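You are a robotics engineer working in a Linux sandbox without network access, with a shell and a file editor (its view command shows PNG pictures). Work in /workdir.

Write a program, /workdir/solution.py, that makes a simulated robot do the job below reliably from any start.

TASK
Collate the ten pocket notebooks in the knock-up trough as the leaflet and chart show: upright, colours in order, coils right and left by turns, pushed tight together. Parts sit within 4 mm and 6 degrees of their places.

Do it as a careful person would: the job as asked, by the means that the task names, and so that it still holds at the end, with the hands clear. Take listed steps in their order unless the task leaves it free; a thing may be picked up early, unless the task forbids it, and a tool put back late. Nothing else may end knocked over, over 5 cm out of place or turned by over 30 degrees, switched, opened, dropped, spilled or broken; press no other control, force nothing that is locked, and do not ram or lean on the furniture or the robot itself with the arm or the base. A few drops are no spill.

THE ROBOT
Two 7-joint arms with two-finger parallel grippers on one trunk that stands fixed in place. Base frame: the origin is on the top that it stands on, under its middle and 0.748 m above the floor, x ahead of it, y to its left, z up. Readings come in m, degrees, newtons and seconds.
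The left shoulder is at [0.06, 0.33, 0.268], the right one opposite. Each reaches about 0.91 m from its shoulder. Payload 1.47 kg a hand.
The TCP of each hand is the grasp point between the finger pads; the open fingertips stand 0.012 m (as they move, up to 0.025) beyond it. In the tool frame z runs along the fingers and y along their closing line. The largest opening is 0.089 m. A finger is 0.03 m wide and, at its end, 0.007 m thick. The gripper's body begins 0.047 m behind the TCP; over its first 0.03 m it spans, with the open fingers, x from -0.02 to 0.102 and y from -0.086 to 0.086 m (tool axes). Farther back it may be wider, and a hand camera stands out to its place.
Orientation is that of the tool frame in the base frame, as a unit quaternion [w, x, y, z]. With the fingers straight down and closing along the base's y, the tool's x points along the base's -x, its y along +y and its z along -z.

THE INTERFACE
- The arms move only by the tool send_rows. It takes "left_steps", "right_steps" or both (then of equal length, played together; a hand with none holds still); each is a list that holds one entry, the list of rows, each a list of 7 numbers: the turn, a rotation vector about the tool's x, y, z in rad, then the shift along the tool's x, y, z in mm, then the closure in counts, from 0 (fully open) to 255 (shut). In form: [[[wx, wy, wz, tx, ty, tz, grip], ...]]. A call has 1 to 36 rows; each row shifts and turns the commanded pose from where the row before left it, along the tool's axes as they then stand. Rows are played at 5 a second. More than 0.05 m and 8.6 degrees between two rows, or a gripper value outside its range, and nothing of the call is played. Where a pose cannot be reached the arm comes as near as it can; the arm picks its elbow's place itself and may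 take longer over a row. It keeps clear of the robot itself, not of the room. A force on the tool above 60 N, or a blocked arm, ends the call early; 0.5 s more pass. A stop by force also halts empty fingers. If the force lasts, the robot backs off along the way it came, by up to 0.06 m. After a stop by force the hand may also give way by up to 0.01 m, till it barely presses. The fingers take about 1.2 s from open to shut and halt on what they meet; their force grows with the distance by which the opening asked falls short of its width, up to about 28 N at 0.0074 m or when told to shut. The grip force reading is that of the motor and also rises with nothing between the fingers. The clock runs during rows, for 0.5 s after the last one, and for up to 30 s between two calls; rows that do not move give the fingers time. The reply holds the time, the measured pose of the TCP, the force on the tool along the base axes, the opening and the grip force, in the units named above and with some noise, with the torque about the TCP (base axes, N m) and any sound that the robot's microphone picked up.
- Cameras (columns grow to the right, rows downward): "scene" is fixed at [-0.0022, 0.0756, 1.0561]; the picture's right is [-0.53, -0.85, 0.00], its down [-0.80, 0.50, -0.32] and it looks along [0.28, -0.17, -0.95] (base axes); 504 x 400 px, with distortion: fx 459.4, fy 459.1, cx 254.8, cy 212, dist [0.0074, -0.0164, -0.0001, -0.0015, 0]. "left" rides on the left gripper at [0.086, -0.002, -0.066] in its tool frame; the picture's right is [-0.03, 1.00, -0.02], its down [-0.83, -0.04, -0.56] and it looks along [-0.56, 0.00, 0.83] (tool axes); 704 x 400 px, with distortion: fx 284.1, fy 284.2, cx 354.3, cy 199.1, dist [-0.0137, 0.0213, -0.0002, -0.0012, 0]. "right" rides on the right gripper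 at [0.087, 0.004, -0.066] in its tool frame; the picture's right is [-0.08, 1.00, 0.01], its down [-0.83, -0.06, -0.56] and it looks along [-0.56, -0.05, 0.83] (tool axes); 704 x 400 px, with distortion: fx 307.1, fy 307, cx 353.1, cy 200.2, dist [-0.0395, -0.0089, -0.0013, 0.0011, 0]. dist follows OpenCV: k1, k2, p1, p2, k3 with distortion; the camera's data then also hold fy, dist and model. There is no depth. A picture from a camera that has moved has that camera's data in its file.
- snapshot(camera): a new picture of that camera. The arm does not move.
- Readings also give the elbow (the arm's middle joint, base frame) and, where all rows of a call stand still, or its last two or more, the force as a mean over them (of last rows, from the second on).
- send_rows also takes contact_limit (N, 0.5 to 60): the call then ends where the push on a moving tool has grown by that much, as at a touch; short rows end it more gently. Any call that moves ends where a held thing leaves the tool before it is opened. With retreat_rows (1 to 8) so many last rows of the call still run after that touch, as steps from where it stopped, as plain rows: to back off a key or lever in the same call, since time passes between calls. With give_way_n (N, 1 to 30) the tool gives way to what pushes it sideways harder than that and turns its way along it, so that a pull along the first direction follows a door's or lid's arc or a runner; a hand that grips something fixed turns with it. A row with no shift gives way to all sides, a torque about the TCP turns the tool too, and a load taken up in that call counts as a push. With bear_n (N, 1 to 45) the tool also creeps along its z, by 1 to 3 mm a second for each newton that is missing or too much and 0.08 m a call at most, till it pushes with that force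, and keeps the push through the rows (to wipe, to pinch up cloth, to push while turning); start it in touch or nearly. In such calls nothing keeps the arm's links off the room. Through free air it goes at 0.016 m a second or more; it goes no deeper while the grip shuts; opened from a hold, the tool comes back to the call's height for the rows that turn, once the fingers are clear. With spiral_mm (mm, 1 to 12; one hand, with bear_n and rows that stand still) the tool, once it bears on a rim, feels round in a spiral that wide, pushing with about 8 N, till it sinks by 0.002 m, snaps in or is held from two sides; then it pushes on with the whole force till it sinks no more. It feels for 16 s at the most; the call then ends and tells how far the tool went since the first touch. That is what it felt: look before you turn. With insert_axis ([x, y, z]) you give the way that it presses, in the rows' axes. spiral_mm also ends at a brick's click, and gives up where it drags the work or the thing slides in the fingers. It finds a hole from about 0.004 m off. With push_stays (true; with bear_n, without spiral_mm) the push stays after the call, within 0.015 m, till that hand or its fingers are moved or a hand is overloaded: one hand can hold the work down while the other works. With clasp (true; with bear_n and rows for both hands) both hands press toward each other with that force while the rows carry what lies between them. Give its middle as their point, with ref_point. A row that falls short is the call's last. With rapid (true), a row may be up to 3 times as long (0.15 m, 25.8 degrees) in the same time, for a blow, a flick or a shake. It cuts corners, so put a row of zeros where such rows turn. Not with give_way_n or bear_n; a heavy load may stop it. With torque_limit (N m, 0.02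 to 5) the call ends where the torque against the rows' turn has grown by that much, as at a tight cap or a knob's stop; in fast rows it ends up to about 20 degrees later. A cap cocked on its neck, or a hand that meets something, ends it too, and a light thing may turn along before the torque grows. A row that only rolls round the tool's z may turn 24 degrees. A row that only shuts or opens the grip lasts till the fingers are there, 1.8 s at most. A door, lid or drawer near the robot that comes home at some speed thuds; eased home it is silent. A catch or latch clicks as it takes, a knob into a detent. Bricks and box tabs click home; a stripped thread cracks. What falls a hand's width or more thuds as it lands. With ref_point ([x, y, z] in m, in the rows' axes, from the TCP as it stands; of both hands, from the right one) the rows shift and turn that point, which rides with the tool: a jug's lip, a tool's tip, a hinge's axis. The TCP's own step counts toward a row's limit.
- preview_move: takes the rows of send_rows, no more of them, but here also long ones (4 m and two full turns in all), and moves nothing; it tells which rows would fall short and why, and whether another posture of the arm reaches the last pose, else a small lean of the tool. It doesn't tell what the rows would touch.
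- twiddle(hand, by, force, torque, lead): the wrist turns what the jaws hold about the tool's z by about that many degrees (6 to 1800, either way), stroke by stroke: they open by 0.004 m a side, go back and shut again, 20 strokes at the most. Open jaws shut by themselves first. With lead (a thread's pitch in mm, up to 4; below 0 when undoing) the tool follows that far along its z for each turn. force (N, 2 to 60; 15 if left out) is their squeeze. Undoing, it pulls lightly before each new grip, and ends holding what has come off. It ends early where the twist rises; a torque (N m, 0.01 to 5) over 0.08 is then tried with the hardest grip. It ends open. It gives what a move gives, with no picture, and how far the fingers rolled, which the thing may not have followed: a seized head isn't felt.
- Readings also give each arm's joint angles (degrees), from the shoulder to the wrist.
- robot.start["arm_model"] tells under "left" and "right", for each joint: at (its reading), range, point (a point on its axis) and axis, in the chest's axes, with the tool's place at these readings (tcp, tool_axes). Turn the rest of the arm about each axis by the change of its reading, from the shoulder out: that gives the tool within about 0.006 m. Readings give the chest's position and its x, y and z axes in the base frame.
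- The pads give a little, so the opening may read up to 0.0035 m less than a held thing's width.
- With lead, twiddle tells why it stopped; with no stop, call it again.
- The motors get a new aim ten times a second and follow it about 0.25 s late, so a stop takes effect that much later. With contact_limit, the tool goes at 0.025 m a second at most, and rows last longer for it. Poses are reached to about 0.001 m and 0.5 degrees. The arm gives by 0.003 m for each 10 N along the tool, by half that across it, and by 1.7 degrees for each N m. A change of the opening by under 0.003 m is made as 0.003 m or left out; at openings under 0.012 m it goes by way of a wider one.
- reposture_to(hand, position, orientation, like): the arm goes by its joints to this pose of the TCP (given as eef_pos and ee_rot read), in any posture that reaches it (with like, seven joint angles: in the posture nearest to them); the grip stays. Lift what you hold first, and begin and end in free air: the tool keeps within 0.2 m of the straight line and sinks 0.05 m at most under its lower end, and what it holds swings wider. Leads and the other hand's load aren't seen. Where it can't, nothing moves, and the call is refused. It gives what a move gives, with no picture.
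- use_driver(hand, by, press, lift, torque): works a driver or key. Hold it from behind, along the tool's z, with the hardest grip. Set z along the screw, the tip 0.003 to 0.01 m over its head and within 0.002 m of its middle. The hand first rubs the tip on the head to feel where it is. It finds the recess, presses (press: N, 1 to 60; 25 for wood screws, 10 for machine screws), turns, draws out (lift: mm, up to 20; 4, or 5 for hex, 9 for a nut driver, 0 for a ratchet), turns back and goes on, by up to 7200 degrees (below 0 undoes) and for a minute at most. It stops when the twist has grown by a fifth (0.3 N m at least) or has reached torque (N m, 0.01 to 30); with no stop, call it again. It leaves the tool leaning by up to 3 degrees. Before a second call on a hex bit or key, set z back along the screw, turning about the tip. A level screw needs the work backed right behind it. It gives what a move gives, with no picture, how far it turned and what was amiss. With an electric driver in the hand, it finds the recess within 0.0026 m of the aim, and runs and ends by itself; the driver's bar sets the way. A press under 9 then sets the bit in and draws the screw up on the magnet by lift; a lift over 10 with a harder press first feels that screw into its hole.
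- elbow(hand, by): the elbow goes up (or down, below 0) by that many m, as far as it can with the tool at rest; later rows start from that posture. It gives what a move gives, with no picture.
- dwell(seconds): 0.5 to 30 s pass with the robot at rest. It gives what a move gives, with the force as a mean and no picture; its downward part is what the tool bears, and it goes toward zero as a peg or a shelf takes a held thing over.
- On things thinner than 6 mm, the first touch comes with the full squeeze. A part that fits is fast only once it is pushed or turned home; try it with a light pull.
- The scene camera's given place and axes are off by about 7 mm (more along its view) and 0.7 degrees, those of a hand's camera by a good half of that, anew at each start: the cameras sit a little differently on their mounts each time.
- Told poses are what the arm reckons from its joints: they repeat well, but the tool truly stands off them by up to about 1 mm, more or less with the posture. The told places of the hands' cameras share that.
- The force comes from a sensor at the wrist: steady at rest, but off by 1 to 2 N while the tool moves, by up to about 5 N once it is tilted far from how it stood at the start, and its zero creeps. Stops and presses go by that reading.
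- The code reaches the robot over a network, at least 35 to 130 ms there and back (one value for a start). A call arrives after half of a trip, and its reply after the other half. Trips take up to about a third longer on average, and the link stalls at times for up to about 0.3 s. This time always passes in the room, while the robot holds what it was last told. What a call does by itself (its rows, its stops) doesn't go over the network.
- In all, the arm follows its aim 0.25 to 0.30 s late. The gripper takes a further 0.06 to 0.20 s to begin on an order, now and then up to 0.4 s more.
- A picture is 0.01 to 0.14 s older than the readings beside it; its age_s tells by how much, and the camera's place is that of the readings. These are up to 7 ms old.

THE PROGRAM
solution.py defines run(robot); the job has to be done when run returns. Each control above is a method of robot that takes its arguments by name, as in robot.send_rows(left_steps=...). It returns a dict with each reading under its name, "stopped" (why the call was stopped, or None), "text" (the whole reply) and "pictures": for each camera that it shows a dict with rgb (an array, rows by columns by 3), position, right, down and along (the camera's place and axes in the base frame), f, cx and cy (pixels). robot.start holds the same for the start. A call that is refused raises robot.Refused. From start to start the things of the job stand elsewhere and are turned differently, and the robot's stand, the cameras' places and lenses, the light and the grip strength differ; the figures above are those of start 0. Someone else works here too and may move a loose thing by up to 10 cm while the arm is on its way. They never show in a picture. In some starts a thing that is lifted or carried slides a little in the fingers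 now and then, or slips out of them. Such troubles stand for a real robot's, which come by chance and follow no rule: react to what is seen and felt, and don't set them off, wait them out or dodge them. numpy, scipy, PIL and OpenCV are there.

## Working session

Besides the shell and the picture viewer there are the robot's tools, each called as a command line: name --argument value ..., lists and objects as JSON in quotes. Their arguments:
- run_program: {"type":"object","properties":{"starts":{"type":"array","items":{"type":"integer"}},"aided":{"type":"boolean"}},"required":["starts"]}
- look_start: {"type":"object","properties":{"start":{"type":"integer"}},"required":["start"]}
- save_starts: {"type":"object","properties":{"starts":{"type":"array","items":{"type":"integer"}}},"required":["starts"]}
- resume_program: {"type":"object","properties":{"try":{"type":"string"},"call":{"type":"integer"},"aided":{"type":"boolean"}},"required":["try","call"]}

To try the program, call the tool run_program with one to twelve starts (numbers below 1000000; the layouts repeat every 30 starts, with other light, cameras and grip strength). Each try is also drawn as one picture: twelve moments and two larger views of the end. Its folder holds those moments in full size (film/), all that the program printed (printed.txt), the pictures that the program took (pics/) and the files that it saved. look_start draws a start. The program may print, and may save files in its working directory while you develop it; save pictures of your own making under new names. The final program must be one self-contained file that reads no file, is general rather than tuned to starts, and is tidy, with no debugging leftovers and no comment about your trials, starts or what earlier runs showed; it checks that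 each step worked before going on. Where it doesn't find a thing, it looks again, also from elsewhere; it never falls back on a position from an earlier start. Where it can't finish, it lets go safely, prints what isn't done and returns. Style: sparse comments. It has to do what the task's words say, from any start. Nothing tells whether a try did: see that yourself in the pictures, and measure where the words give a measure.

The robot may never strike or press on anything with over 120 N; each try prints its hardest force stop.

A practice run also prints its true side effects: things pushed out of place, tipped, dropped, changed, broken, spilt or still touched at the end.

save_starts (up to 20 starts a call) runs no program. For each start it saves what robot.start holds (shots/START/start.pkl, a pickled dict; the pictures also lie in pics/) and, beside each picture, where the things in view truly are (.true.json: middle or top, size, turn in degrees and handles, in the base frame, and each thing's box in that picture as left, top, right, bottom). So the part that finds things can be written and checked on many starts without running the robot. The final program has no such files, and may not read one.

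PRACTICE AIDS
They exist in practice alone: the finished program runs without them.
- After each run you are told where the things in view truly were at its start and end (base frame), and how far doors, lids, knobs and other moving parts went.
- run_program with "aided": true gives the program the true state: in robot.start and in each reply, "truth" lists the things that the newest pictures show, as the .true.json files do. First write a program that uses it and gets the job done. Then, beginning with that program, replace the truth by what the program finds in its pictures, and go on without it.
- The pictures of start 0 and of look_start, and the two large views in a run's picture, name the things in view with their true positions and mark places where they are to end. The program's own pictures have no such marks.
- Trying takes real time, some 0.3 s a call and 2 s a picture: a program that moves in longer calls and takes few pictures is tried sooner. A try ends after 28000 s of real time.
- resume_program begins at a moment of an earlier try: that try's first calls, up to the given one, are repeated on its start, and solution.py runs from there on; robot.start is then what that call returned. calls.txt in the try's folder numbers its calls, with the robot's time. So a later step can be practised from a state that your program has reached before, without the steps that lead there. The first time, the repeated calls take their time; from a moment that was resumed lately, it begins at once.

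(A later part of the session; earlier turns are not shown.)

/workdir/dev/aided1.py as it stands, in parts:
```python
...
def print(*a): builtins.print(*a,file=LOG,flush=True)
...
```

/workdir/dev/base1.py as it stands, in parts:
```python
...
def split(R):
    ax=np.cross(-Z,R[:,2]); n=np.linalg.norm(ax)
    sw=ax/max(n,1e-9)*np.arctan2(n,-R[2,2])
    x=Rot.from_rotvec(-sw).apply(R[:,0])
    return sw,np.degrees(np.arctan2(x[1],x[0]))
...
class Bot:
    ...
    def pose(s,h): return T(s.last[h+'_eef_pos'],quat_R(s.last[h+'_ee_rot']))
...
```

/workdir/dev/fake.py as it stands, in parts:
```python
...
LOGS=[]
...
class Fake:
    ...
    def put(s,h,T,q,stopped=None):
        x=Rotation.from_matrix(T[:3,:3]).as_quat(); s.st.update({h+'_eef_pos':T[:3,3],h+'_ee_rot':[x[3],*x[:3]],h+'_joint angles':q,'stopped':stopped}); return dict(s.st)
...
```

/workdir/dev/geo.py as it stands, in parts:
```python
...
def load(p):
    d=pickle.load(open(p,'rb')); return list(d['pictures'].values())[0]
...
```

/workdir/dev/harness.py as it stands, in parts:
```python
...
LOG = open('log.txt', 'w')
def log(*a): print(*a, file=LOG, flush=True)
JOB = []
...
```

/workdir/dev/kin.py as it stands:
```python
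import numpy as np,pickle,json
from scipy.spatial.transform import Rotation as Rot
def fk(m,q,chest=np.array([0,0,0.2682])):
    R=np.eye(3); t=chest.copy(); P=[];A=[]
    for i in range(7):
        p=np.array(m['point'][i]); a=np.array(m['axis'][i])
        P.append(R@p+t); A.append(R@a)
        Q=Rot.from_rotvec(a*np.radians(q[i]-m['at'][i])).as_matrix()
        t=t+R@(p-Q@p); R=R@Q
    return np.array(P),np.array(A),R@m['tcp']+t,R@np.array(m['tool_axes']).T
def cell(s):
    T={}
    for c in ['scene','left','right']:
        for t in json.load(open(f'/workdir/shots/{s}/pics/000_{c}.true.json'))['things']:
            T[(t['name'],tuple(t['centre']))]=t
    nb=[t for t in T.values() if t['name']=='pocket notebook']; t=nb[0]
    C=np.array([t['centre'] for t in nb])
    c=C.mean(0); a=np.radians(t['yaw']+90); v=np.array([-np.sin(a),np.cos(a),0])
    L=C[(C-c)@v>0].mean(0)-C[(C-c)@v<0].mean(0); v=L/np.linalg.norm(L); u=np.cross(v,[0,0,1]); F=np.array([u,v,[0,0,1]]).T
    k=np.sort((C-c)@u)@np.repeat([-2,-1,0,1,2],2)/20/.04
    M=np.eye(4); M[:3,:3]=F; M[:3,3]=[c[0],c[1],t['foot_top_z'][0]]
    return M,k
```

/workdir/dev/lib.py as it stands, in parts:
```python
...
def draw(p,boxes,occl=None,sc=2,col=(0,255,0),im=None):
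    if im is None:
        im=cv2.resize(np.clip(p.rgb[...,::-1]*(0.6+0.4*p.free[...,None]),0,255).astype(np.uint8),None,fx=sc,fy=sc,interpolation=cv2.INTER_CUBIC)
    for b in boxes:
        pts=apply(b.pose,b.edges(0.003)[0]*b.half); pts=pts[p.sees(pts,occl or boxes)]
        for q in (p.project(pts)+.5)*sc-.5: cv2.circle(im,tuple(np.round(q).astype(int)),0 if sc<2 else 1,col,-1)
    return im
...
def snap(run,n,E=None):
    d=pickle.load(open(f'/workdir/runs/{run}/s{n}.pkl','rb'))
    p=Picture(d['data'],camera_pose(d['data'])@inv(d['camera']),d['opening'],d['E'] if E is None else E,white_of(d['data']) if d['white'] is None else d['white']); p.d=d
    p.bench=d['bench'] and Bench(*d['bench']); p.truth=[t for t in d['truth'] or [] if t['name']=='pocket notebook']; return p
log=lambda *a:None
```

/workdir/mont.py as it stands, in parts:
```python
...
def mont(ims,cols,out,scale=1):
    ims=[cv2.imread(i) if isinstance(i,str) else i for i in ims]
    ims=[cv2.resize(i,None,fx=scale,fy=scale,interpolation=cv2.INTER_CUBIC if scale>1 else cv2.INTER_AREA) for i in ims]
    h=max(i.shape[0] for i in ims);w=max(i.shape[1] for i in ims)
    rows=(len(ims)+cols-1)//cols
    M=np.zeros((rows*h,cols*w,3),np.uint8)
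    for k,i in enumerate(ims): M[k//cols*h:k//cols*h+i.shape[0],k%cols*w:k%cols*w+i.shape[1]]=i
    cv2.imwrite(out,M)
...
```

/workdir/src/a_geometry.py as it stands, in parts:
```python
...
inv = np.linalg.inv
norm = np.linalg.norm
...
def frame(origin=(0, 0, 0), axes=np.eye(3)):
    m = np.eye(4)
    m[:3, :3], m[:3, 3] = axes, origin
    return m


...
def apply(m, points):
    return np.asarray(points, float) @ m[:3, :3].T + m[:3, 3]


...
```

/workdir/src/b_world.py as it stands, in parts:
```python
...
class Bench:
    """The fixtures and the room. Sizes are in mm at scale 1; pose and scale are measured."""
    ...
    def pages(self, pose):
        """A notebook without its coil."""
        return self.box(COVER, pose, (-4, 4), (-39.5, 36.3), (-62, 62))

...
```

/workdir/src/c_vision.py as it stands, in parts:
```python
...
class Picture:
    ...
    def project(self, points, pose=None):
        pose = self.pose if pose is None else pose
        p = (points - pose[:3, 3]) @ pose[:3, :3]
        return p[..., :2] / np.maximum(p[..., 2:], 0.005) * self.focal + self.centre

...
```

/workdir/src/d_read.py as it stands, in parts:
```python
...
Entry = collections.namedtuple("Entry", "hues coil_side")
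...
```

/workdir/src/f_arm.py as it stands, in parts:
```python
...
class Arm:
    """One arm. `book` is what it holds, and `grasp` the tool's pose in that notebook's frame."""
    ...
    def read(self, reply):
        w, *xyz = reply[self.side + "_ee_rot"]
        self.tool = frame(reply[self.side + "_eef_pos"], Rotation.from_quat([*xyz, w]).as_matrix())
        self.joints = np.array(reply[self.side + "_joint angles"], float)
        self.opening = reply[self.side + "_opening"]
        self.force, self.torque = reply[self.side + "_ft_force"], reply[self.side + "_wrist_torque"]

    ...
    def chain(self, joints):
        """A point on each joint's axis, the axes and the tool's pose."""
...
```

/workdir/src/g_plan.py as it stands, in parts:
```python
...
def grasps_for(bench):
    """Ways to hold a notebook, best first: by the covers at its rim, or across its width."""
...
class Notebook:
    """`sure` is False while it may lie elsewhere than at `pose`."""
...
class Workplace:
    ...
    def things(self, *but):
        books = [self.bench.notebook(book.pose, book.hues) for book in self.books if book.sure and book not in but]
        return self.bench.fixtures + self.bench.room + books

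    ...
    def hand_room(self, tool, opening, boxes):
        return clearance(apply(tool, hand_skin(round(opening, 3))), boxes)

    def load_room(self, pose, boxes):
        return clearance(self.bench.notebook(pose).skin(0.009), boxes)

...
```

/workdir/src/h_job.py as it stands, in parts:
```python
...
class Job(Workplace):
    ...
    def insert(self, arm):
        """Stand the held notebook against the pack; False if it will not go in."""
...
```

run_program --starts '[1,3,5,7,9,11,13,24]' --aided true

```text
start 1: the program ran to its end; ended at 965 s after 401 calls; force stops 0; side effects: pressed on rack with the arm or base; picture: runs/015_start1/film.png
truly, at the start (base frame, m): pocket notebook middle [0.378, 0.217, 0.061], turned -96.0 degrees; pocket notebook middle [0.415, 0.212, 0.061], turned -96.0 degrees; pocket notebook middle [0.452, 0.208, 0.061], turned -96.0 degrees; pocket notebook middle [0.304, 0.225, 0.061], turned -96.0 degrees; pocket notebook middle [0.26, -0.173, 0.061], turned -96.0 degrees; pocket notebook middle [0.297, -0.177, 0.061], turned -96.0 degrees; pocket notebook middle [0.334, -0.181, 0.061], turned -96.0 degrees; pocket notebook middle [0.372, -0.185, 0.061], turned -96.0 degrees; pocket notebook middle [0.341, 0.221, 0.061], turned -96.0 degrees; pocket notebook middle [0.409, -0.189, 0.061], turned -96.0 degrees; collating chart middle [0.594, -0.23, 0.195], turned -95.0 degrees; leaflet middle [0.643, 0.182, 0.206], turned -96.0 degrees
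truly, at the end (base frame, m): pocket notebook middle [0.378, 0.217, 0.061], turned -96.0 degrees; pocket notebook middle [0.415, 0.212, 0.061], turned -96.0 degrees; pocket notebook middle [0.452, 0.208, 0.061], turned -96.0 degrees; pocket notebook middle [0.304, 0.225, 0.061], turned -96.0 degrees; pocket notebook middle [0.26, -0.173, 0.061], turned -96.0 degrees; pocket notebook middle [0.298, -0.177, 0.061], turned -96.0 degrees; pocket notebook middle [0.334, -0.181, 0.061], turned -96.0 degrees; pocket notebook middle [0.178, -0.034, -0.002], turned -140.0 degrees; pocket notebook middle [0.341, 0.221, 0.061], turned -96.0 degrees; pocket notebook middle [0.409, -0.189, 0.061], turned -96.0 degrees
 commanded pose is now the measured one
Looking again: stopped (left hand): the arm was blocked (upper arm on something outside); the commanded pose is now the measured one
Looking again: stopped (left hand): the arm was blocked (upper arm on something outside); the commanded pose is now the measured one
Looking again: stopped (left hand): the arm was blocked (upper arm on something outside); the commanded pose is now the measured one
Looking again: stopped (left hand): the arm was blocked (upper arm on something outside); the commanded pose is now the measured one
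Looking again: stopped (left hand): the arm was blocked (upper arm on something outside); the commanded pose is now the measured one
Looking again: stopped (left hand): the arm was blocked (upper arm on something outside); the commanded pose is now the measured one
Looking again: stopped (left hand): the arm was blocked (upper arm on something outside); the commanded pose is now the measured one
Looking again: stopped (left hand): the arm was blocked (upper arm on something outside); the commanded pose is now the measured one
Looking again: stopped (left hand): the arm was blocked (upper arm on something outside); the commanded pose is now the measured one
Looking again: stopped (left hand): the arm was blocked (upper arm on something outside); the commanded pose is now the measured one
Looking again: stopped (left hand): the arm was blocked (upper arm on something outside); the commanded pose is now the measured one
Looking again: stopped (left hand): the arm was blocked (upper arm on something outside); the commanded pose is now the measured one
Looking again: stopped (left hand): the arm was blocked (upper arm on something outside); the commanded pose is now the measured one
Looking again: stopped (left hand): the arm was blocked (upper arm on something outside); the commanded pose is now the measured one
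Looking again: stopped (left hand): the arm was blocked (upper arm on something outside); the commanded pose is now the measured one
Looking again: stopped (left hand): the arm was blocked (upper arm on something outside); the commanded pose is now the measured one
Looking again: stopped (left hand): the arm was blocked (upper arm on something outside); the commanded pose is now the measured one
Looking again: stopped (left hand): the arm was blocked (upper arm on something outside); the commanded pose is now the measured one
Not done: too much went wrong; 0 of 10 notebooks are in the pack.

start 3: the program ran to its end; ended at 699 s after 350 calls; force stops 0; side effects: ten blue was dropped, not set down; picture: runs/015_start3/film.png
truly, at the start (base frame, m): pocket notebook middle [0.349, 0.13, 0.071], turned -93.0 degrees; pocket notebook middle [0.39, 0.127, 0.071], turned -93.0 degrees; pocket notebook middle [0.432, 0.125, 0.071], turned -93.0 degrees; pocket notebook middle [0.266, 0.134, 0.071], turned -93.0 degrees; pocket notebook middle [0.243, -0.265, 0.071], turned -93.0 degrees; pocket notebook middle [0.284, -0.267, 0.071], turned -93.0 degrees; pocket notebook middle [0.325, -0.27, 0.071], turned -93.0 degrees; pocket notebook middle [0.367, -0.272, 0.071], turned -93.0 degrees; pocket notebook middle [0.308, 0.132, 0.071], turned -93.0 degrees; pocket notebook middle [0.408, -0.275, 0.071], turned -93.0 degrees; collating chart middle [0.591, -0.31, 0.205], turned -93.0 degrees; leaflet middle [0.615, 0.109, 0.209], turned -93.0 degrees
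truly, at the end (base frame, m): pocket notebook middle [0.33, -0.068, 0.103], turned -93.0 degrees; pocket notebook middle [0.338, -0.07, 0.1], turned 87.0 degrees; pocket notebook middle [0.346, -0.07, 0.098], turned -93.0 degrees; pocket notebook middle [0.437, 0.047, 0.024], turned 87.0 degrees; pocket notebook middle [0.354, -0.071, 0.095], turned 87.0 degrees; pocket notebook middle [0.369, -0.071, 0.089], turned 87.0 degrees; pocket notebook middle [0.377, -0.073, 0.086], turned -93.0 degrees; pocket notebook middle [0.385, -0.072, 0.083], turned 87.0 degrees; pocket notebook middle [0.322, -0.07, 0.106], turned 87.0 degrees; pocket notebook middle [0.361, -0.072, 0.092], turned -93.0 degrees
Looking again: a notebook slipped out of the fingers
Looking again: a notebook slipped out of the fingers
Looking again: a notebook slipped out of the fingers
Looking again: a notebook slipped out of the fingers
Not done: the next notebook cannot be grasped; 9 of 10 notebooks are in the pack.

start 5: the program ran to its end; ended at 510 s after 277 calls; force stops 0; side effects: none; picture: runs/015_start5/film.png
truly, at the start (base frame, m): pocket notebook middle [0.354, 0.229, 0.068], turned -103.0 degrees; pocket notebook middle [0.392, 0.221, 0.068], turned -103.0 degrees; pocket notebook middle [0.43, 0.212, 0.068], turned -103.0 degrees; pocket notebook middle [0.277, 0.247, 0.068], turned -103.0 degrees; pocket notebook middle [0.188, -0.143, 0.068], turned -103.0 degrees; pocket notebook middle [0.226, -0.152, 0.068], turned -103.0 degrees; pocket notebook middle [0.265, -0.161, 0.068], turned -103.0 degrees; pocket notebook middle [0.303, -0.17, 0.068], turned -103.0 degrees; pocket notebook middle [0.315, 0.238, 0.068], turned -103.0 degrees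; pocket notebook middle [0.342, -0.178, 0.068], turned -103.0 degrees; collating chart middle [0.523, -0.245, 0.208], turned -103.0 degrees; leaflet middle [0.616, 0.164, 0.204], turned -103.0 degrees
truly, at the end (base frame, m): pocket notebook middle [0.306, 0.036, 0.098], turned -103.0 degrees; pocket notebook middle [0.313, 0.033, 0.095], turned 77.0 degrees; pocket notebook middle [0.32, 0.032, 0.093], turned -103.0 degrees; pocket notebook middle [0.291, 0.038, 0.104], turned -103.0 degrees; pocket notebook middle [0.327, 0.03, 0.09], turned 77.0 degrees; pocket notebook middle [0.342, 0.026, 0.085], turned 77.0 degrees; pocket notebook middle [0.349, 0.026, 0.082], turned -103.0 degrees; pocket notebook middle [0.356, 0.023, 0.079], turned 77.0 degrees; pocket notebook middle [0.298, 0.036, 0.101], turned 77.0 degrees; pocket notebook middle [0.335, 0.028, 0.087], turned -103.0 degrees
Looking again: a notebook slipped out of the fingers
Looking again: a grasp missed
Looking again: a notebook slipped out of the fingers

start 7: the program ran to its end; ended at 481 s after 224 calls; force stops 3, the hardest at 108 N; side effects: none; picture: runs/015_start7/film.png
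truly, at the start (base frame, m): pocket notebook middle [0.23, 0.181, 0.071], turned -76.0 degrees; pocket notebook middle [0.269, 0.191, 0.071], turned -76.0 degrees; pocket notebook middle [0.307, 0.201, 0.071], turned -76.0 degrees; pocket notebook middle [0.154, 0.162, 0.071], turned -76.0 degrees; pocket notebook middle [0.254, -0.226, 0.071], turned -76.0 degrees; pocket notebook middle [0.292, -0.216, 0.071], turned -76.0 degrees; pocket notebook middle [0.33, -0.206, 0.071], turned -76.0 degrees; pocket notebook middle [0.368, -0.196, 0.071], turned -76.0 degrees; pocket notebook middle [0.192, 0.171, 0.071], turned -76.0 degrees; pocket notebook middle [0.407, -0.186, 0.071], turned -76.0 degrees; leaflet middle [0.493, 0.244, 0.213], turned -76.0 degrees; collating chart middle [0.595, -0.155, 0.198], turned -76.0 degrees
truly, at the end (base frame, m): pocket notebook middle [0.23, 0.181, 0.071], turned -76.0 degrees; pocket notebook middle [0.269, 0.191, 0.071], turned -76.0 degrees; pocket notebook middle [0.307, 0.201, 0.071], turned -76.0 degrees; pocket notebook middle [0.257, 0.091, 0.014], turned -85.0 degrees; pocket notebook middle [0.254, -0.226, 0.071], turned -76.0 degrees; pocket notebook middle [0.312, -0.003, 0.088], turned 104.0 degrees; pocket notebook middle [0.319, -0.001, 0.085], turned -76.0 degrees; pocket notebook middle [0.326, 0.0, 0.082], turned 104.0 degrees; pocket notebook middle [0.192, 0.171, 0.071], turned -76.0 degrees; pocket notebook middle [0.304, -0.005, 0.091], turned -76.0 degrees
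Looking again: a notebook slipped out of the fingers
Looking again: stopped in row 4 (right hand): the force on the tool passed its limit at 60 N (the readings are from after the stop); the commanded pose is now the measured one
Looking again: a notebook slipped out of the fingers
Looking again: stopped in row 4 (right hand): the force on the tool passed its limit at 60 N (the readings are from after the stop); the commanded pose is now the measured one
Looking again: a notebook slipped out of the fingers
Looking again: a notebook slipped out of the fingers
Not done: the next notebook cannot be grasped; 3 of 10 notebooks are in the pack.

start 9: the program ran to its end; ended at 807 s after 638 calls; force stops 0; side effects: ten green was dropped, not set down; picture: runs/015_start9/film.png
truly, at the start (base frame, m): pocket notebook middle [0.224, 0.204, 0.075], turned -78.0 degrees; pocket notebook middle [0.266, 0.213, 0.075], turned -78.0 degrees; pocket notebook middle [0.307, 0.222, 0.075], turned -78.0 degrees; pocket notebook middle [0.141, 0.185, 0.075], turned -78.0 degrees; pocket notebook middle [0.227, -0.205, 0.075], turned -78.0 degrees; pocket notebook middle [0.269, -0.196, 0.075], turned -78.0 degrees; pocket notebook middle [0.31, -0.187, 0.075], turned -78.0 degrees; pocket notebook middle [0.352, -0.178, 0.075], turned -78.0 degrees; pocket notebook middle [0.182, 0.194, 0.075], turned -78.0 degrees; pocket notebook middle [0.394, -0.169, 0.075], turned -78.0 degrees; leaflet middle [0.489, 0.257, 0.214], turned -78.0 degrees; collating chart middle [0.58, -0.153, 0.212], turned -78.0 degrees
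truly, at the end (base frame, m): pocket notebook middle [0.224, 0.204, 0.075], turned -78.0 degrees; pocket notebook middle [0.266, 0.213, 0.075], turned -78.0 degrees; pocket notebook middle [0.307, 0.222, 0.075], turned -78.0 degrees; pocket notebook middle [0.141, 0.185, 0.075], turned -78.0 degrees; pocket notebook middle [0.227, -0.205, 0.075], turned -78.0 degrees; pocket notebook middle [0.271, -0.206, 0.091], turned -76.0 degrees; pocket notebook middle [0.31, 0.017, 0.09], turned -78.0 degrees; pocket notebook middle [0.318, 0.019, 0.087], turned 102.0 degrees; pocket notebook middle [0.182, 0.194, 0.075], turned -78.0 degrees; pocket notebook middle [0.394, -0.169, 0.075], turned -78.0 degrees
tebook slipped out of the fingers
Looking again: a grasp missed
Looking again: a grasp missed
Looking again: a grasp missed
Looking again: a grasp missed
Looking again: a grasp missed
Looking again: a grasp missed
Looking again: a grasp missed
Looking again: a grasp missed
Looking again: a grasp missed
Looking again: a grasp missed
Looking again: a grasp missed
Looking again: a grasp missed
Looking again: a grasp missed
Looking again: a grasp missed
Looking again: a grasp missed
Looking again: a grasp missed
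Looking again: a grasp missed
Looking again: a grasp missed
Looking again: a grasp missed
Looking again: a grasp missed
Looking again: a grasp missed
Looking again: a grasp missed
Looking again: a grasp missed
Looking again: a grasp missed
Looking again: a grasp missed
Looking again: a grasp missed
Looking again: a grasp missed
Looking again: a grasp missed
Looking again: a grasp missed
Looking again: a grasp missed
Looking again: a grasp missed
Looking again: a grasp missed
Looking again: a grasp missed
Looking again: a grasp missed
Looking again: a grasp missed
Looking again: a grasp missed
Looking again: a grasp missed
Looking again: a grasp missed
Looking again: a grasp missed
Looking again: a grasp missed
Looking again: a grasp missed
Looking again: a grasp missed
Looking again: a grasp missed
Looking again: a grasp missed
Looking again: a grasp missed
Looking again: a grasp missed
Looking again: a grasp missed
Looking again: a grasp missed
Looking again: a grasp missed
Looking again: a grasp missed
Looking again: a grasp missed
Looking again: a grasp missed
Looking again: a grasp missed
Looking again: a grasp missed
Looking again: a grasp missed
Looking again: a grasp missed
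Looking again: a grasp missed
Looking again: a grasp missed
Looking again: a grasp missed
Looking again: a grasp missed
Looking again: a grasp missed
Looking again: a grasp missed
Looking again: a grasp missed
Looking again: a grasp missed
Looking again: a grasp missed
Looking again: a grasp missed
Looking again: a grasp missed
Looking again: a grasp missed
Looking again: a grasp missed
Looking again: a grasp missed
Looking again: a grasp missed
Looking again: a grasp missed
Looking again: a grasp missed
Looking again: a grasp missed
Looking again: a grasp missed
Looking again: a grasp missed
Looking again: a grasp missed
Looking again: a grasp missed
Looking again: a grasp missed
Looking again: a grasp missed
Not done: too much went wrong; 2 of 10 notebooks are in the pack.

start 11: the program ran to its end; ended at 343 s after 189 calls; force stops 0; side effects: none; picture: runs/015_start11/film.png
truly, at the start (base frame, m): pocket notebook middle [0.331, 0.177, 0.064], turned -80.0 degrees; pocket notebook middle [0.368, 0.184, 0.064], turned -80.0 degrees; pocket notebook middle [0.404, 0.19, 0.064], turned -80.0 degrees; pocket notebook middle [0.257, 0.164, 0.064], turned -80.0 degrees; pocket notebook middle [0.325, -0.23, 0.064], turned -80.0 degrees; pocket notebook middle [0.362, -0.223, 0.064], turned -80.0 degrees; pocket notebook middle [0.399, -0.217, 0.064], turned -80.0 degrees; pocket notebook middle [0.436, -0.211, 0.064], turned -80.0 degrees; pocket notebook middle [0.294, 0.171, 0.064], turned -80.0 degrees; pocket notebook middle [0.473, -0.204, 0.064], turned -80.0 degrees; leaflet middle [0.599, 0.207, 0.199], turned -82.0 degrees; collating chart middle [0.663, -0.18, 0.195], turned -80.0 degrees
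truly, at the end (base frame, m): pocket notebook middle [0.331, 0.177, 0.064], turned -80.0 degrees; pocket notebook middle [0.368, 0.184, 0.064], turned -80.0 degrees; pocket notebook middle [0.404, 0.19, 0.064], turned -80.0 degrees; pocket notebook middle [0.257, 0.164, 0.064], turned -80.0 degrees; pocket notebook middle [0.264, -0.192, 0.007], turned 152.0 degrees; pocket notebook middle [0.393, -0.016, 0.081], turned 100.0 degrees; pocket notebook middle [0.399, -0.013, 0.078], turned -80.0 degrees; pocket notebook middle [0.407, -0.014, 0.076], turned 100.0 degrees; pocket notebook middle [0.294, 0.171, 0.064], turned -80.0 degrees; pocket notebook middle [0.385, -0.016, 0.083], turned -80.0 degrees
Looking again: a notebook slipped out of the fingers
Looking again: a notebook slipped out of the fingers
Looking again: a notebook slipped out of the fingers
Looking again: a notebook slipped out of the fingers
Not done: the next notebook cannot be grasped; 4 of 10 notebooks are in the pack.

start 13: the program ran to its end; ended at 187 s after 68 calls; force stops 0; side effects: none; picture: runs/015_start13/film.png
truly, at the start (base frame, m): pocket notebook middle [0.323, 0.181, 0.076], turned -97.0 degrees; pocket notebook middle [0.366, 0.175, 0.076], turned -97.0 degrees; pocket notebook middle [0.409, 0.17, 0.076], turned -97.0 degrees; pocket notebook middle [0.237, 0.192, 0.076], turned -97.0 degrees; pocket notebook middle [0.186, -0.205, 0.076], turned -97.0 degrees; pocket notebook middle [0.229, -0.21, 0.076], turned -97.0 degrees; pocket notebook middle [0.272, -0.216, 0.076], turned -97.0 degrees; pocket notebook middle [0.315, -0.222, 0.076], turned -97.0 degrees; pocket notebook middle [0.28, 0.186, 0.076], turned -97.0 degrees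; pocket notebook middle [0.358, -0.227, 0.076], turned -97.0 degrees; leaflet middle [0.591, 0.141, 0.214], turned -97.0 degrees; collating chart middle [0.539, -0.281, 0.21], turned -98.0 degrees
truly, at the end (base frame, m): pocket notebook middle [0.286, 0.111, 0.051], turned -145.0 degrees; pocket notebook middle [0.366, 0.175, 0.076], turned -97.0 degrees; pocket notebook middle [0.409, 0.17, 0.076], turned -97.0 degrees; pocket notebook middle [0.237, 0.192, 0.076], turned -97.0 degrees; pocket notebook middle [0.186, -0.205, 0.076], turned -97.0 degrees; pocket notebook middle [0.229, -0.21, 0.076], turned -97.0 degrees; pocket notebook middle [0.272, -0.216, 0.076], turned -97.0 degrees; pocket notebook middle [0.438, -0.078, 0.056], turned 79.0 degrees; pocket notebook middle [0.28, 0.186, 0.076], turned -97.0 degrees; pocket notebook middle [0.358, -0.227, 0.076], turned -97.0 degrees
Looking again: a notebook slipped out of the fingers
Looking again: a notebook slipped out of the fingers
Not done: the next notebook cannot be grasped; 0 of 10 notebooks are in the pack.

start 24: the program ran to its end; ended at 882 s after 649 calls; force stops 0; side effects: ten green was dropped, not set down; picture: runs/015_start24/film.png
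truly, at the start (base frame, m): pocket notebook middle [0.298, 0.194, 0.07], turned -92.0 degrees; pocket notebook middle [0.34, 0.193, 0.07], turned -92.0 degrees; pocket notebook middle [0.381, 0.191, 0.07], turned -92.0 degrees; pocket notebook middle [0.215, 0.197, 0.07], turned -92.0 degrees; pocket notebook middle [0.203, -0.203, 0.07], turned -92.0 degrees; pocket notebook middle [0.244, -0.205, 0.07], turned -92.0 degrees; pocket notebook middle [0.286, -0.206, 0.07], turned -92.0 degrees; pocket notebook middle [0.327, -0.207, 0.07], turned -92.0 degrees; pocket notebook middle [0.257, 0.195, 0.07], turned -92.0 degrees; pocket notebook middle [0.369, -0.209, 0.07], turned -92.0 degrees; collating chart middle [0.555, -0.239, 0.196], turned -92.0 degrees; leaflet middle [0.568, 0.18, 0.21], turned -92.0 degrees
truly, at the end (base frame, m): pocket notebook middle [0.298, 0.194, 0.07], turned -92.0 degrees; pocket notebook middle [0.34, 0.193, 0.07], turned -92.0 degrees; pocket notebook middle [0.381, 0.191, 0.07], turned -92.0 degrees; pocket notebook middle [0.215, 0.197, 0.07], turned -92.0 degrees; pocket notebook middle [0.203, -0.203, 0.07], turned -92.0 degrees; pocket notebook middle [0.327, -0.006, 0.088], turned 88.0 degrees; pocket notebook middle [0.335, -0.007, 0.085], turned -92.0 degrees; pocket notebook middle [0.343, -0.006, 0.082], turned 88.0 degrees; pocket notebook middle [0.257, 0.195, 0.07], turned -92.0 degrees; pocket notebook middle [0.369, -0.209, 0.07], turned -92.0 degrees
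tebook slipped out of the fingers
Looking again: a grasp missed
Looking again: a grasp missed
Looking again: a grasp missed
Looking again: a grasp missed
Looking again: a grasp missed
Looking again: a grasp missed
Looking again: a grasp missed
Looking again: a grasp missed
Looking again: a grasp missed
Looking again: a grasp missed
Looking again: a grasp missed
Looking again: a grasp missed
Looking again: a grasp missed
Looking again: a grasp missed
Looking again: a grasp missed
Looking again: a grasp missed
Looking again: a grasp missed
Looking again: a grasp missed
Looking again: a grasp missed
Looking again: a grasp missed
Looking again: a grasp missed
Looking again: a grasp missed
Looking again: a grasp missed
Looking again: a grasp missed
Looking again: a grasp missed
Looking again: a grasp missed
Looking again: a grasp missed
Looking again: a grasp missed
Looking again: a grasp missed
Looking again: a grasp missed
Looking again: a grasp missed
Looking again: a grasp missed
Looking again: a grasp missed
Looking again: a grasp missed
Looking again: a grasp missed
Looking again: a grasp missed
Looking again: a grasp missed
Looking again: a grasp missed
Looking again: a grasp missed
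Looking again: a grasp missed
Looking again: a grasp missed
Looking again: a grasp missed
Looking again: a grasp missed
Looking again: a grasp missed
Looking again: a grasp missed
Looking again: a grasp missed
Looking again: a grasp missed
Looking again: a grasp missed
Looking again: a grasp missed
Looking again: a grasp missed
Looking again: a grasp missed
Looking again: a grasp missed
Looking again: a grasp missed
Looking again: a grasp missed
Looking again: a grasp missed
Looking again: a grasp missed
Looking again: a grasp missed
Looking again: a grasp missed
Looking again: a grasp missed
Looking again: a grasp missed
Looking again: a grasp missed
Looking again: a grasp missed
Looking again: a grasp missed
Looking again: a grasp missed
Looking again: a grasp missed
Looking again: a grasp missed
Looking again: a grasp missed
Looking again: a grasp missed
Looking again: a grasp missed
Looking again: a grasp missed
Looking again: a grasp missed
Looking again: a grasp missed
Looking again: a grasp missed
Looking again: a grasp missed
Looking again: a grasp missed
Looking again: a grasp missed
Looking again: a grasp missed
Looking again: a grasp missed
Looking again: a grasp missed
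Looking again: a grasp missed
Not done: too much went wrong; 2 of 10 notebooks are in the pack.
```

```bash
cd /workdir && sed -i 's/^def log(\*a): print(\*a, file=LOG, flush=True)/import builtins\ndef log(*a): builtins.print(*a, file=LOG, flush=True)\ndef print(x):\n    log("PRINT", x[:140])\n    if not x.startswith("Looking"): builtins.print(x)/' dev/harness.py; c(){ sed 's/  */ /g; s/\. / /g; s/np.float64//g' | cut -c1-150; }; grep -m1 -B16 -A5 "blocked" runs/015_start1/log.txt | c; echo; grep -B9 -A1 "passed its" runs/015_start7/log.txt | c; grep -E "DROP|LOC" runs/015_start7/log.txt | c
```

```text
40 send_r r 84.9 [ -30 -112 150.] [ 40 -19 4 150 2 48 135.] F [0.2, 0.1, -0.4] o 0.0156 
41 send_r r 99.3 [ -30 -112 150.] [ 40 -19 4 150 2 48 135.] F [0.3, -0.1, -0.5] o 0.0224 
42 repost r 104.9 [-111 8 171.] [ 74 38 4 82 -23 117 -101.] F [-0.2, 0.9, -0.4] o 0.0224 
43 repost r 105.9 [-111 9 72.] [ 76 48 0 84 -20 106 -99.] F [0.1, 1.3, -0.2] o 0.0224 
> grip 44 right ((3.7), (0.007))
45 send_r r 106.8 [-109 1 57.] [ 75 48 0 86 -21 104 -98.] F [0.0, 1.0, -0.7] o 0.0224 
46 send_r r 109.2 [-99 -38 36.] [ 74 44 0 97 -22 96 -96.] F [0.1, 0.9, -0.5] o 0.0224 
47 send_r r 110.4 [-99 -38 36.] [ 74 44 0 97 -22 96 -96.] F [-0.1, 1.0, -0.3] o 0.0076 
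48 send_r r 111.8 [-99 -37 81.] [ 73 39 1 98 -22 101 -97.] F [-0.2, 0.7, -1.4] o 0.0076 
49 send_r r 113.7 [-98 -36 186.] [ 74 29 0 95 -23 113 -103.] F [0.2, 1.6, -0.6] o 0.0076 
< pick <<run_path>.Arm object at 0x7f4c696716a0> cpu 17
> insert 49 right 
< insert False cpu 0
> hand_over 49 right 
50 repost r 117.2 [-130 -38 285.] [ 38 -45 0 164 76 56 -124.] F [0.8, -0.1, 0.1] o 0.0076 
52 send_r l 119.1 [-26 113 761.] [ 36 -2 -1 29 0 113 -0.] F [0.0, -0.2, 0.4] o 0.022 
53 repost l 123.6 [-176 34 339.] [ 10 -67 34 139 30 85 139.] F [1.5, -0.2, 1.0] o 0.022 arm was blocked (upper arm on something outside); 
> insert 53 right 
54 repost l 127.2 [-26 113 761.] [ 29 0 6 24 -0 116 0.] F [0.0, -0.5, 0.3] o 0.022 
< insert False cpu 0
> hand_over 54 right 
55 repost r 128.7 [-130 -38 285.] [ 38 -45 -0 164 76 56 -124.] F [0.6, -0.2, 0.2] o 0.0076 

< LOC [32 1 77.] n [-0.9 0 0.4] head [ 0.4 -0 0.9] err (array([-0.7, 0.6, -1.8]), 21, 21)
placed 2 [ -0.5 -0.8 0.1 -2.6 -19.3 -12.5]
> pick 89 
90 send_r r 146.8 [-20 -12 219.] [ 64 -30 4 150 -28 51 164.] F [0.2, -0.3, 0.3] o 0.0229 
91 repost r 152.4 [ 74 -200 184.] [ 24 -18 -1 142 -1 55 -81.] F [0.3, -0.3, 0.0] o 0.0229 
> grip 92 right ((0.0), (0.008))
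93 send_r r 153.3 [ 75 -200 169.] [ 24 -17 -1 143 -1 52 -81.] F [0.1, -0.2, 0.1] o 0.0229 
94 send_r r 155.8 [ 75 -200 124.] [ 24 -12 -1 147 -1 43 -80.] F [0.2, -0.4, 0.0] o 0.0229 
95 send_r r 157.2 [ 75 -200 124.] [ 24 -12 -1 147 -1 43 -81.] F [2.3, -0.6, 0.1] o 0.0081 
96 send_r r 158.7 [ 71 -201 133.] [ 24 -14 -1 147 -1 45 -81.] F [7.3, 0.1, -2.6] o 0.0081 and): the force on the tool passed its limit at 60
> insert 96 right 
--
< LOC [ 78 -194 67.] n [1 0 0.1] head [-0.1 0.1 1 ] err (array([-0 , -0 , -0.3]), 8, 7)
> pick 104 
105 send_r r 174.6 [ 42 -304 165.] [-15 -11 -1 142 38 71 135.] F [0.0, -0.4, 0.0] o 0.0223 
106 repost r 179.6 [ 72 -180 289.] [ 28 -22 2 128 -7 73 -73.] F [0.0, -0.6, 0.2] o 0.0223 
107 repost r 180.7 [ 72 -180 189.] [ 28 -18 2 141 -8 56 -70.] F [0.2, -0.3, 0.2] o 0.0223 
> grip 108 right ((0.0), (0.008))
109 send_r r 181.6 [ 73 -181 174.] [ 27 -16 2 142 -8 54 -70.] F [0.1, -0.2, 0.4] o 0.0223 
110 send_r r 184.0 [ 75 -187 128.] [ 26 -12 2 146 -10 45 -69.] F [-0.1, -0.3, 0.0] o 0.0223 
111 send_r r 185.4 [ 75 -187 129.] [ 26 -12 2 146 -10 45 -69.] F [0.2, -1.0, 0.2] o 0.0081 
112 send_r r 186.9 [ 71 -188 135.] [ 26 -14 2 146 -10 46 -70.] F [5.6, -0.2, -2.3] o 0.0081 and): the force on the tool passed its limit at 60
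> insert 112 right 
113 repost r 188.1 [ 76 -172 150.] [ 27 -10 2 140 -7 54 -68.] F [1.5, 0.8, -0.5] o 0.0 force on the tool passed its limit at 108 N (the 
> locate 113 
DROP -0.1 8
< LOC [ 40 -198 61.] n [ 1 -0 0.] head [-0 -0 1.] err (array([-0.2, 0.5, -1 ]), 2, 2)
< LOC [47 0 73.] n [-0.9 -0 0.3] head [ 0.3 -0 0.9] err (array([-1.3, -0.1, 0.2]), 20, 20)
< LOC [39 1 75.] n [ 0.9 -0 -0.3] head [0.3 0 0.9] err (array([-0.8, -0.3, -1.2]), 21, 20)
< LOC [32 1 77.] n [-0.9 0 0.4] head [ 0.4 -0 0.9] err (array([-0.7, 0.6, -1.8]), 21, 21)
< LOC [ 78 -194 67.] n [1 0 0.1] head [-0.1 0.1 1 ] err (array([-0 , -0 , -0.3]), 8, 7)
< LOC [ 76 -195 81.] n [-1 -0 -0.1] head [ 0.1 -0.1 -1 ] err (array([-2 , 0.9, 15.9]), 6, 174)
< LOC [24 1 80.] n [-0.9 0 0.4] head [-0.4 0 -0.9] err (array([-0.4, 0.1, -1.8]), 159, 159)
DROP 0.15 0
< LOC [ 2 105 5.] n [ 0 0 -1.] head [ 1 -0.2 -0 ] err (array([-0.4, -1 , -0.2]), 90, 90)
```

View /workdir/runs/015_start1/film.png

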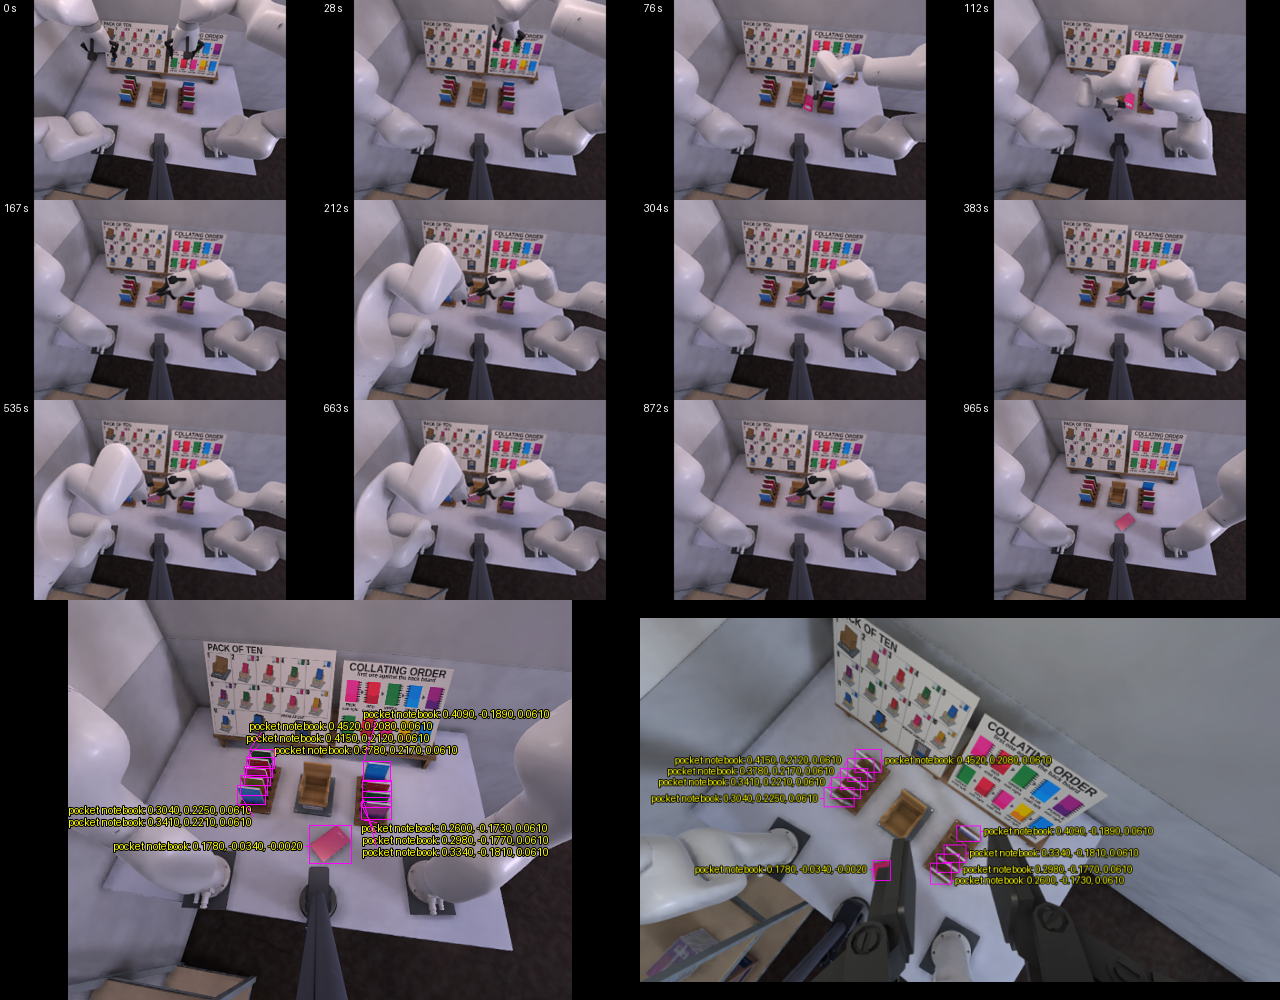

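```bash
cd /workdir && cat >> dev/fake.py <<'E'
def restore(run,k):
    d=pickle.load(open(f'runs/{run}/k{k}.pkl','rb')); r=Fake.__new__(Fake)
    r.start=pickle.load(open(f'runs/{run}/start.pkl','rb')); r.st=dict(r.start); r.A={h:Arm(r,h) for h in ('left','right')}; r.t=0; r.swings=[]; r.width=.008
    j=Job(r); j.snapshot=lambda:None; j.bench=Bench(*d['bench']); j.grasps=grasps_for(j.bench); j.chart=[Entry(*e) for e in d['chart']]
    for (P,h,s),S in zip(d['books'],d['slots']): b=Notebook(S,h); b.pose=P; b.sure=s; j.books.append(b)
    j.pack=[j.books[i] for i in d['pack']]
    for a,q,(i,g,asked,o) in zip((j.right,j.left),d['joints'],d['held']):
        r.st[a.side+'_opening']=o; a.read(r.put(a.side,a.chain(q)[2],q)); a.book=None if i is None else j.books[i]; a.grasp=g; a.asked=asked
    g=j.grip
    def grip(arm,book,grasp,way): r.width=grasp.width; LOGS.append(('grip',arm.side,round(grasp.cost,1))); return g(arm,book,grasp,way)
    j.grip=grip
    return j
def last_k(run): return max(int(re.search(r'k(\d+)',os.path.basename(f))[1]) for f in glob.glob(f'runs/{run}/k*.pkl'))
E
cat > /tmp/t.py <<'E'
import sys; sys.path.insert(0,'/workdir/dev')
from fake import *
j=restore('015_start1',49); e=j.left.chain(np.array([10,-67,34,139,30,85,139.]))[0][3]; print(e*1000,apply(inv(j.bench.pose),e)*1000)
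j=restore('015_start7',89); b=j.books[9]; boxes=j.things(b); print(j.bench.scale,(inv(j.bench.pose)@b.pose)[:3]*1000)
for z in (0,.011,.022,.034,.045,.1): print(z,j.load_room(frame(z*Z)@b.pose,boxes)*1000,[j.hand_room(frame(z*Z)@b.pose@g.tool,g.width,boxes)*1000 for g in j.grasps[:2]])
E
python3 /tmp/t.py; c(){ sed 's/  */ /g; s/\. / /g; s/np.float64//g' | cut -c1-130; }; for r in 9 24 5; do echo == $r; grep -m1 -B40 "grasp missed" runs/015_start$r/log.txt | grep -E "find|LOC|DROP" | c;  grep -m1 -B6 "grasp missed" runs/015_start$r/log.txt | c; done
cat > dev/strays.py <<'E'
from lib import *
ims=[]
for run in sys.argv[1:]:
    run,*which=run.split(':'); L=open(f'runs/{run}/log.txt').read().split('\n'); out=[]
    for i,l in enumerate(L):
        if l.startswith('> locate'): snaps=[]
        if re.match(r'\d+ snap',l) and 'snaps' in dir(): snaps.append(int(l.split()[2])); k=int(l.split()[0])
        if l.startswith('located') and len(snaps)>1: out.append((snaps[-3:],int(l.split()[1]),k))
    for n,(sn,bi,k) in enumerate(out):
        if which and str(n) not in which and str(n-len(out)) not in which: continue
        f=f'runs/{run}/k{k}.pkl'
        for s in sn[:2]:
            p=snap(run,s); P=pickle.load(open(f,'rb'))['books'][bi][0] if os.path.exists(f) else p.d['books'][bi][0]
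            im=draw(p,[p.bench.pages(P)],sc=1); q=p.project(apply(P,np.array([(0,0,.062),(0,.04,0)]))).astype(int)
            cv2.putText(im,'H',tuple(q[0]),0,.6,(0,255,255),2); cv2.putText(im,'C',tuple(q[1]),0,.6,(0,255,255),2)
            im=np.ascontiguousarray(im[50:350,200:500]); cv2.putText(im,f'{run[9:]}:{n} k{k}',(3,15),0,.5,(255,255,255),2); ims.append(im)
mont(ims,4 if len(ims)<=12 else 6,'v/a.png')
E
python3 dev/strays.py 015_start3:-1 015_start7:-1 015_start9:-1 015_start11:-1 015_start13 015_start24:-1 015_start1:0 015_start5:0
```

```text
[-194.   344.9  422.8] [-581.2  265.4  420. ]
0.9859025535000008 [[ 999.6    0.   -29.7   77.5]
 [  -0.  1000.     0.  -200. ]
 [  29.7    0.   999.6   61.1]]
0 -5.702604670271649 [50.0, 50.0]
0.011 -5.961868224496695 [50.0, 50.0]
0.022 -5.961868224496695 [50.0, 50.0]
0.034 3.3264536405974985 [50.0, 50.0]
0.045 14.326453640597494 [50.0, 50.0]
0.1 50.0 [50.0, 50.0]
== 9
== 24
== 5
```

View /workdir/v/a.png

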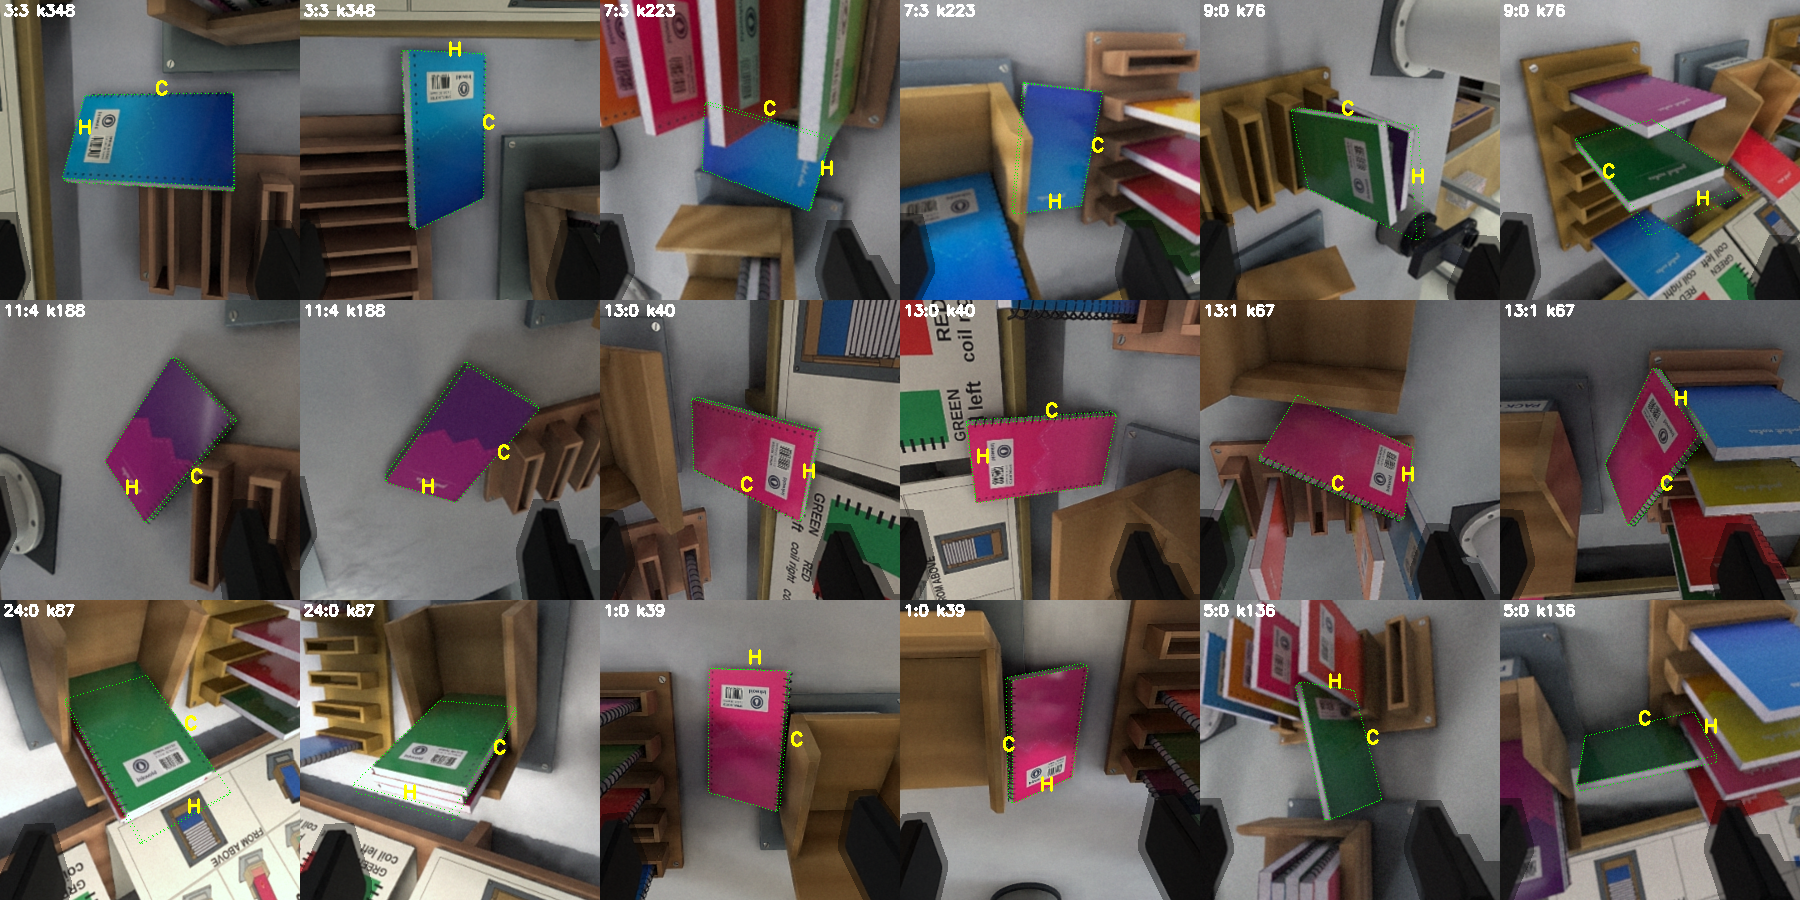

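```bash
cd /workdir && c(){ sed 's/  */ /g; s/\. / /g; s/np.float64//g' | cut -c1-130; }; grep -A9 "> insert 96" runs/015_start7/log.txt | c; for r in 3 11 5; do echo == $r; grep -E "DROP|> hand|> lay|> grip.*\(([2-9]\.|1\.[1-9])" runs/015_start$r/log.txt | c | tr '\n' ';'; done
cat > /tmp/t.py <<'E'
import sys; sys.path.insert(0,'/workdir/dev')
from lib import *
L=open('runs/015_start7/log.txt').read(); sn=[int(b) for a,b in re.findall(r'(\d+) snap (\d+)',L) if 96<int(a)<106]
ims=[]
for s in sn:
    p=snap('015_start7',s); q=p.project(apply(p.bench.pose,(0.079,-0.2,0.04))).astype(int); x,y=np.clip(q-80,0,(544,240))
    ims.append(cv2.resize(np.clip(p.rgb[y:y+160,x:x+160,::-1]*1.3,0,255).astype(np.uint8),None,fx=2.5,fy=2.5,interpolation=cv2.INTER_CUBIC))
mont(ims,3,'v/a.png')
# side force at the grip, over all picks so far
F=[]
for f in glob.glob('runs/01[245]_*/log.txt'):
    L=[l for l in open(f) if ' F [' in l]
    g=lambda l:(np.array(eval(re.search(r'F (\[.*?\])',l)[1])),float(re.search(r' o (\S+)',l)[1]))
    for a,b in zip(L,L[1:]):
        (fa,oa),(fb,ob)=g(a),g(b)
        if oa>.02 and .006<ob<.01: F.append(norm((fb-fa)[:2]))
print(len(F),np.percentile(F,(50,75,90,95,99,100)))
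E
python3 /tmp/t.py
```

```text
> insert 96 right 
97 repost r 160.0 [ 89 -114 194.] [ 28 -9 5 131 4 60 -74.] F [-1.0, 6.0, 6.1] o 0.0 held thing left the tool; the commanded pose i
> locate 97 
98 repost r 161.9 [ 39 -115 181.] [ 40 -1 18 129 -34 80 -120.] F [0.2, -0.2, 0.1] o 0.0 
99 send_r r 163.9 [ 40 -116 181.] [ 40 -1 18 129 -33 80 -120.] F [0.2, -0.3, 0.0] o 0.0884 
100 snap 13
101 repost r 165.6 [ 129 -189 203.] [ 19 13 0 102 7 90 -81.] F [-0.1, -0.5, 0.0] o 0.0884 
102 snap 14
103 repost r 170.9 [ 42 -304 165.] [-15 -11 -1 142 38 71 135.] F [0.0, -0.5, -0.1] o 0.0884 
104 snap 15
== 3
DROP 0.78 8;> grip 42 right ((4.7), (0.082));> hand_over 47 right ;> grip 52 left ((1.5), (0.008));DROP 0.51 6;> grip 117 right ((4.8), (0.082));> hand_over 122 right ;> grip 138 left ((4.7), (0.008));> hand_over 144 left ;DROP 0.7 1;> grip 298 right ((4.4), (0.082));> hand_over 303 right ;DROP 0.41 0;== 11
DROP -0.13 8;DROP -0.01 7;DROP -0.09 9;DROP 0.38 5;== 5
DROP 0.49 4;> grip 139 right ((3.5), (0.008));> hand_over 144 right ;> grip 150 left ((1.3), (0.008));DROP -0.08 2;282 [0.3 0.9 1.3 1.6 1.8 2.6]
```

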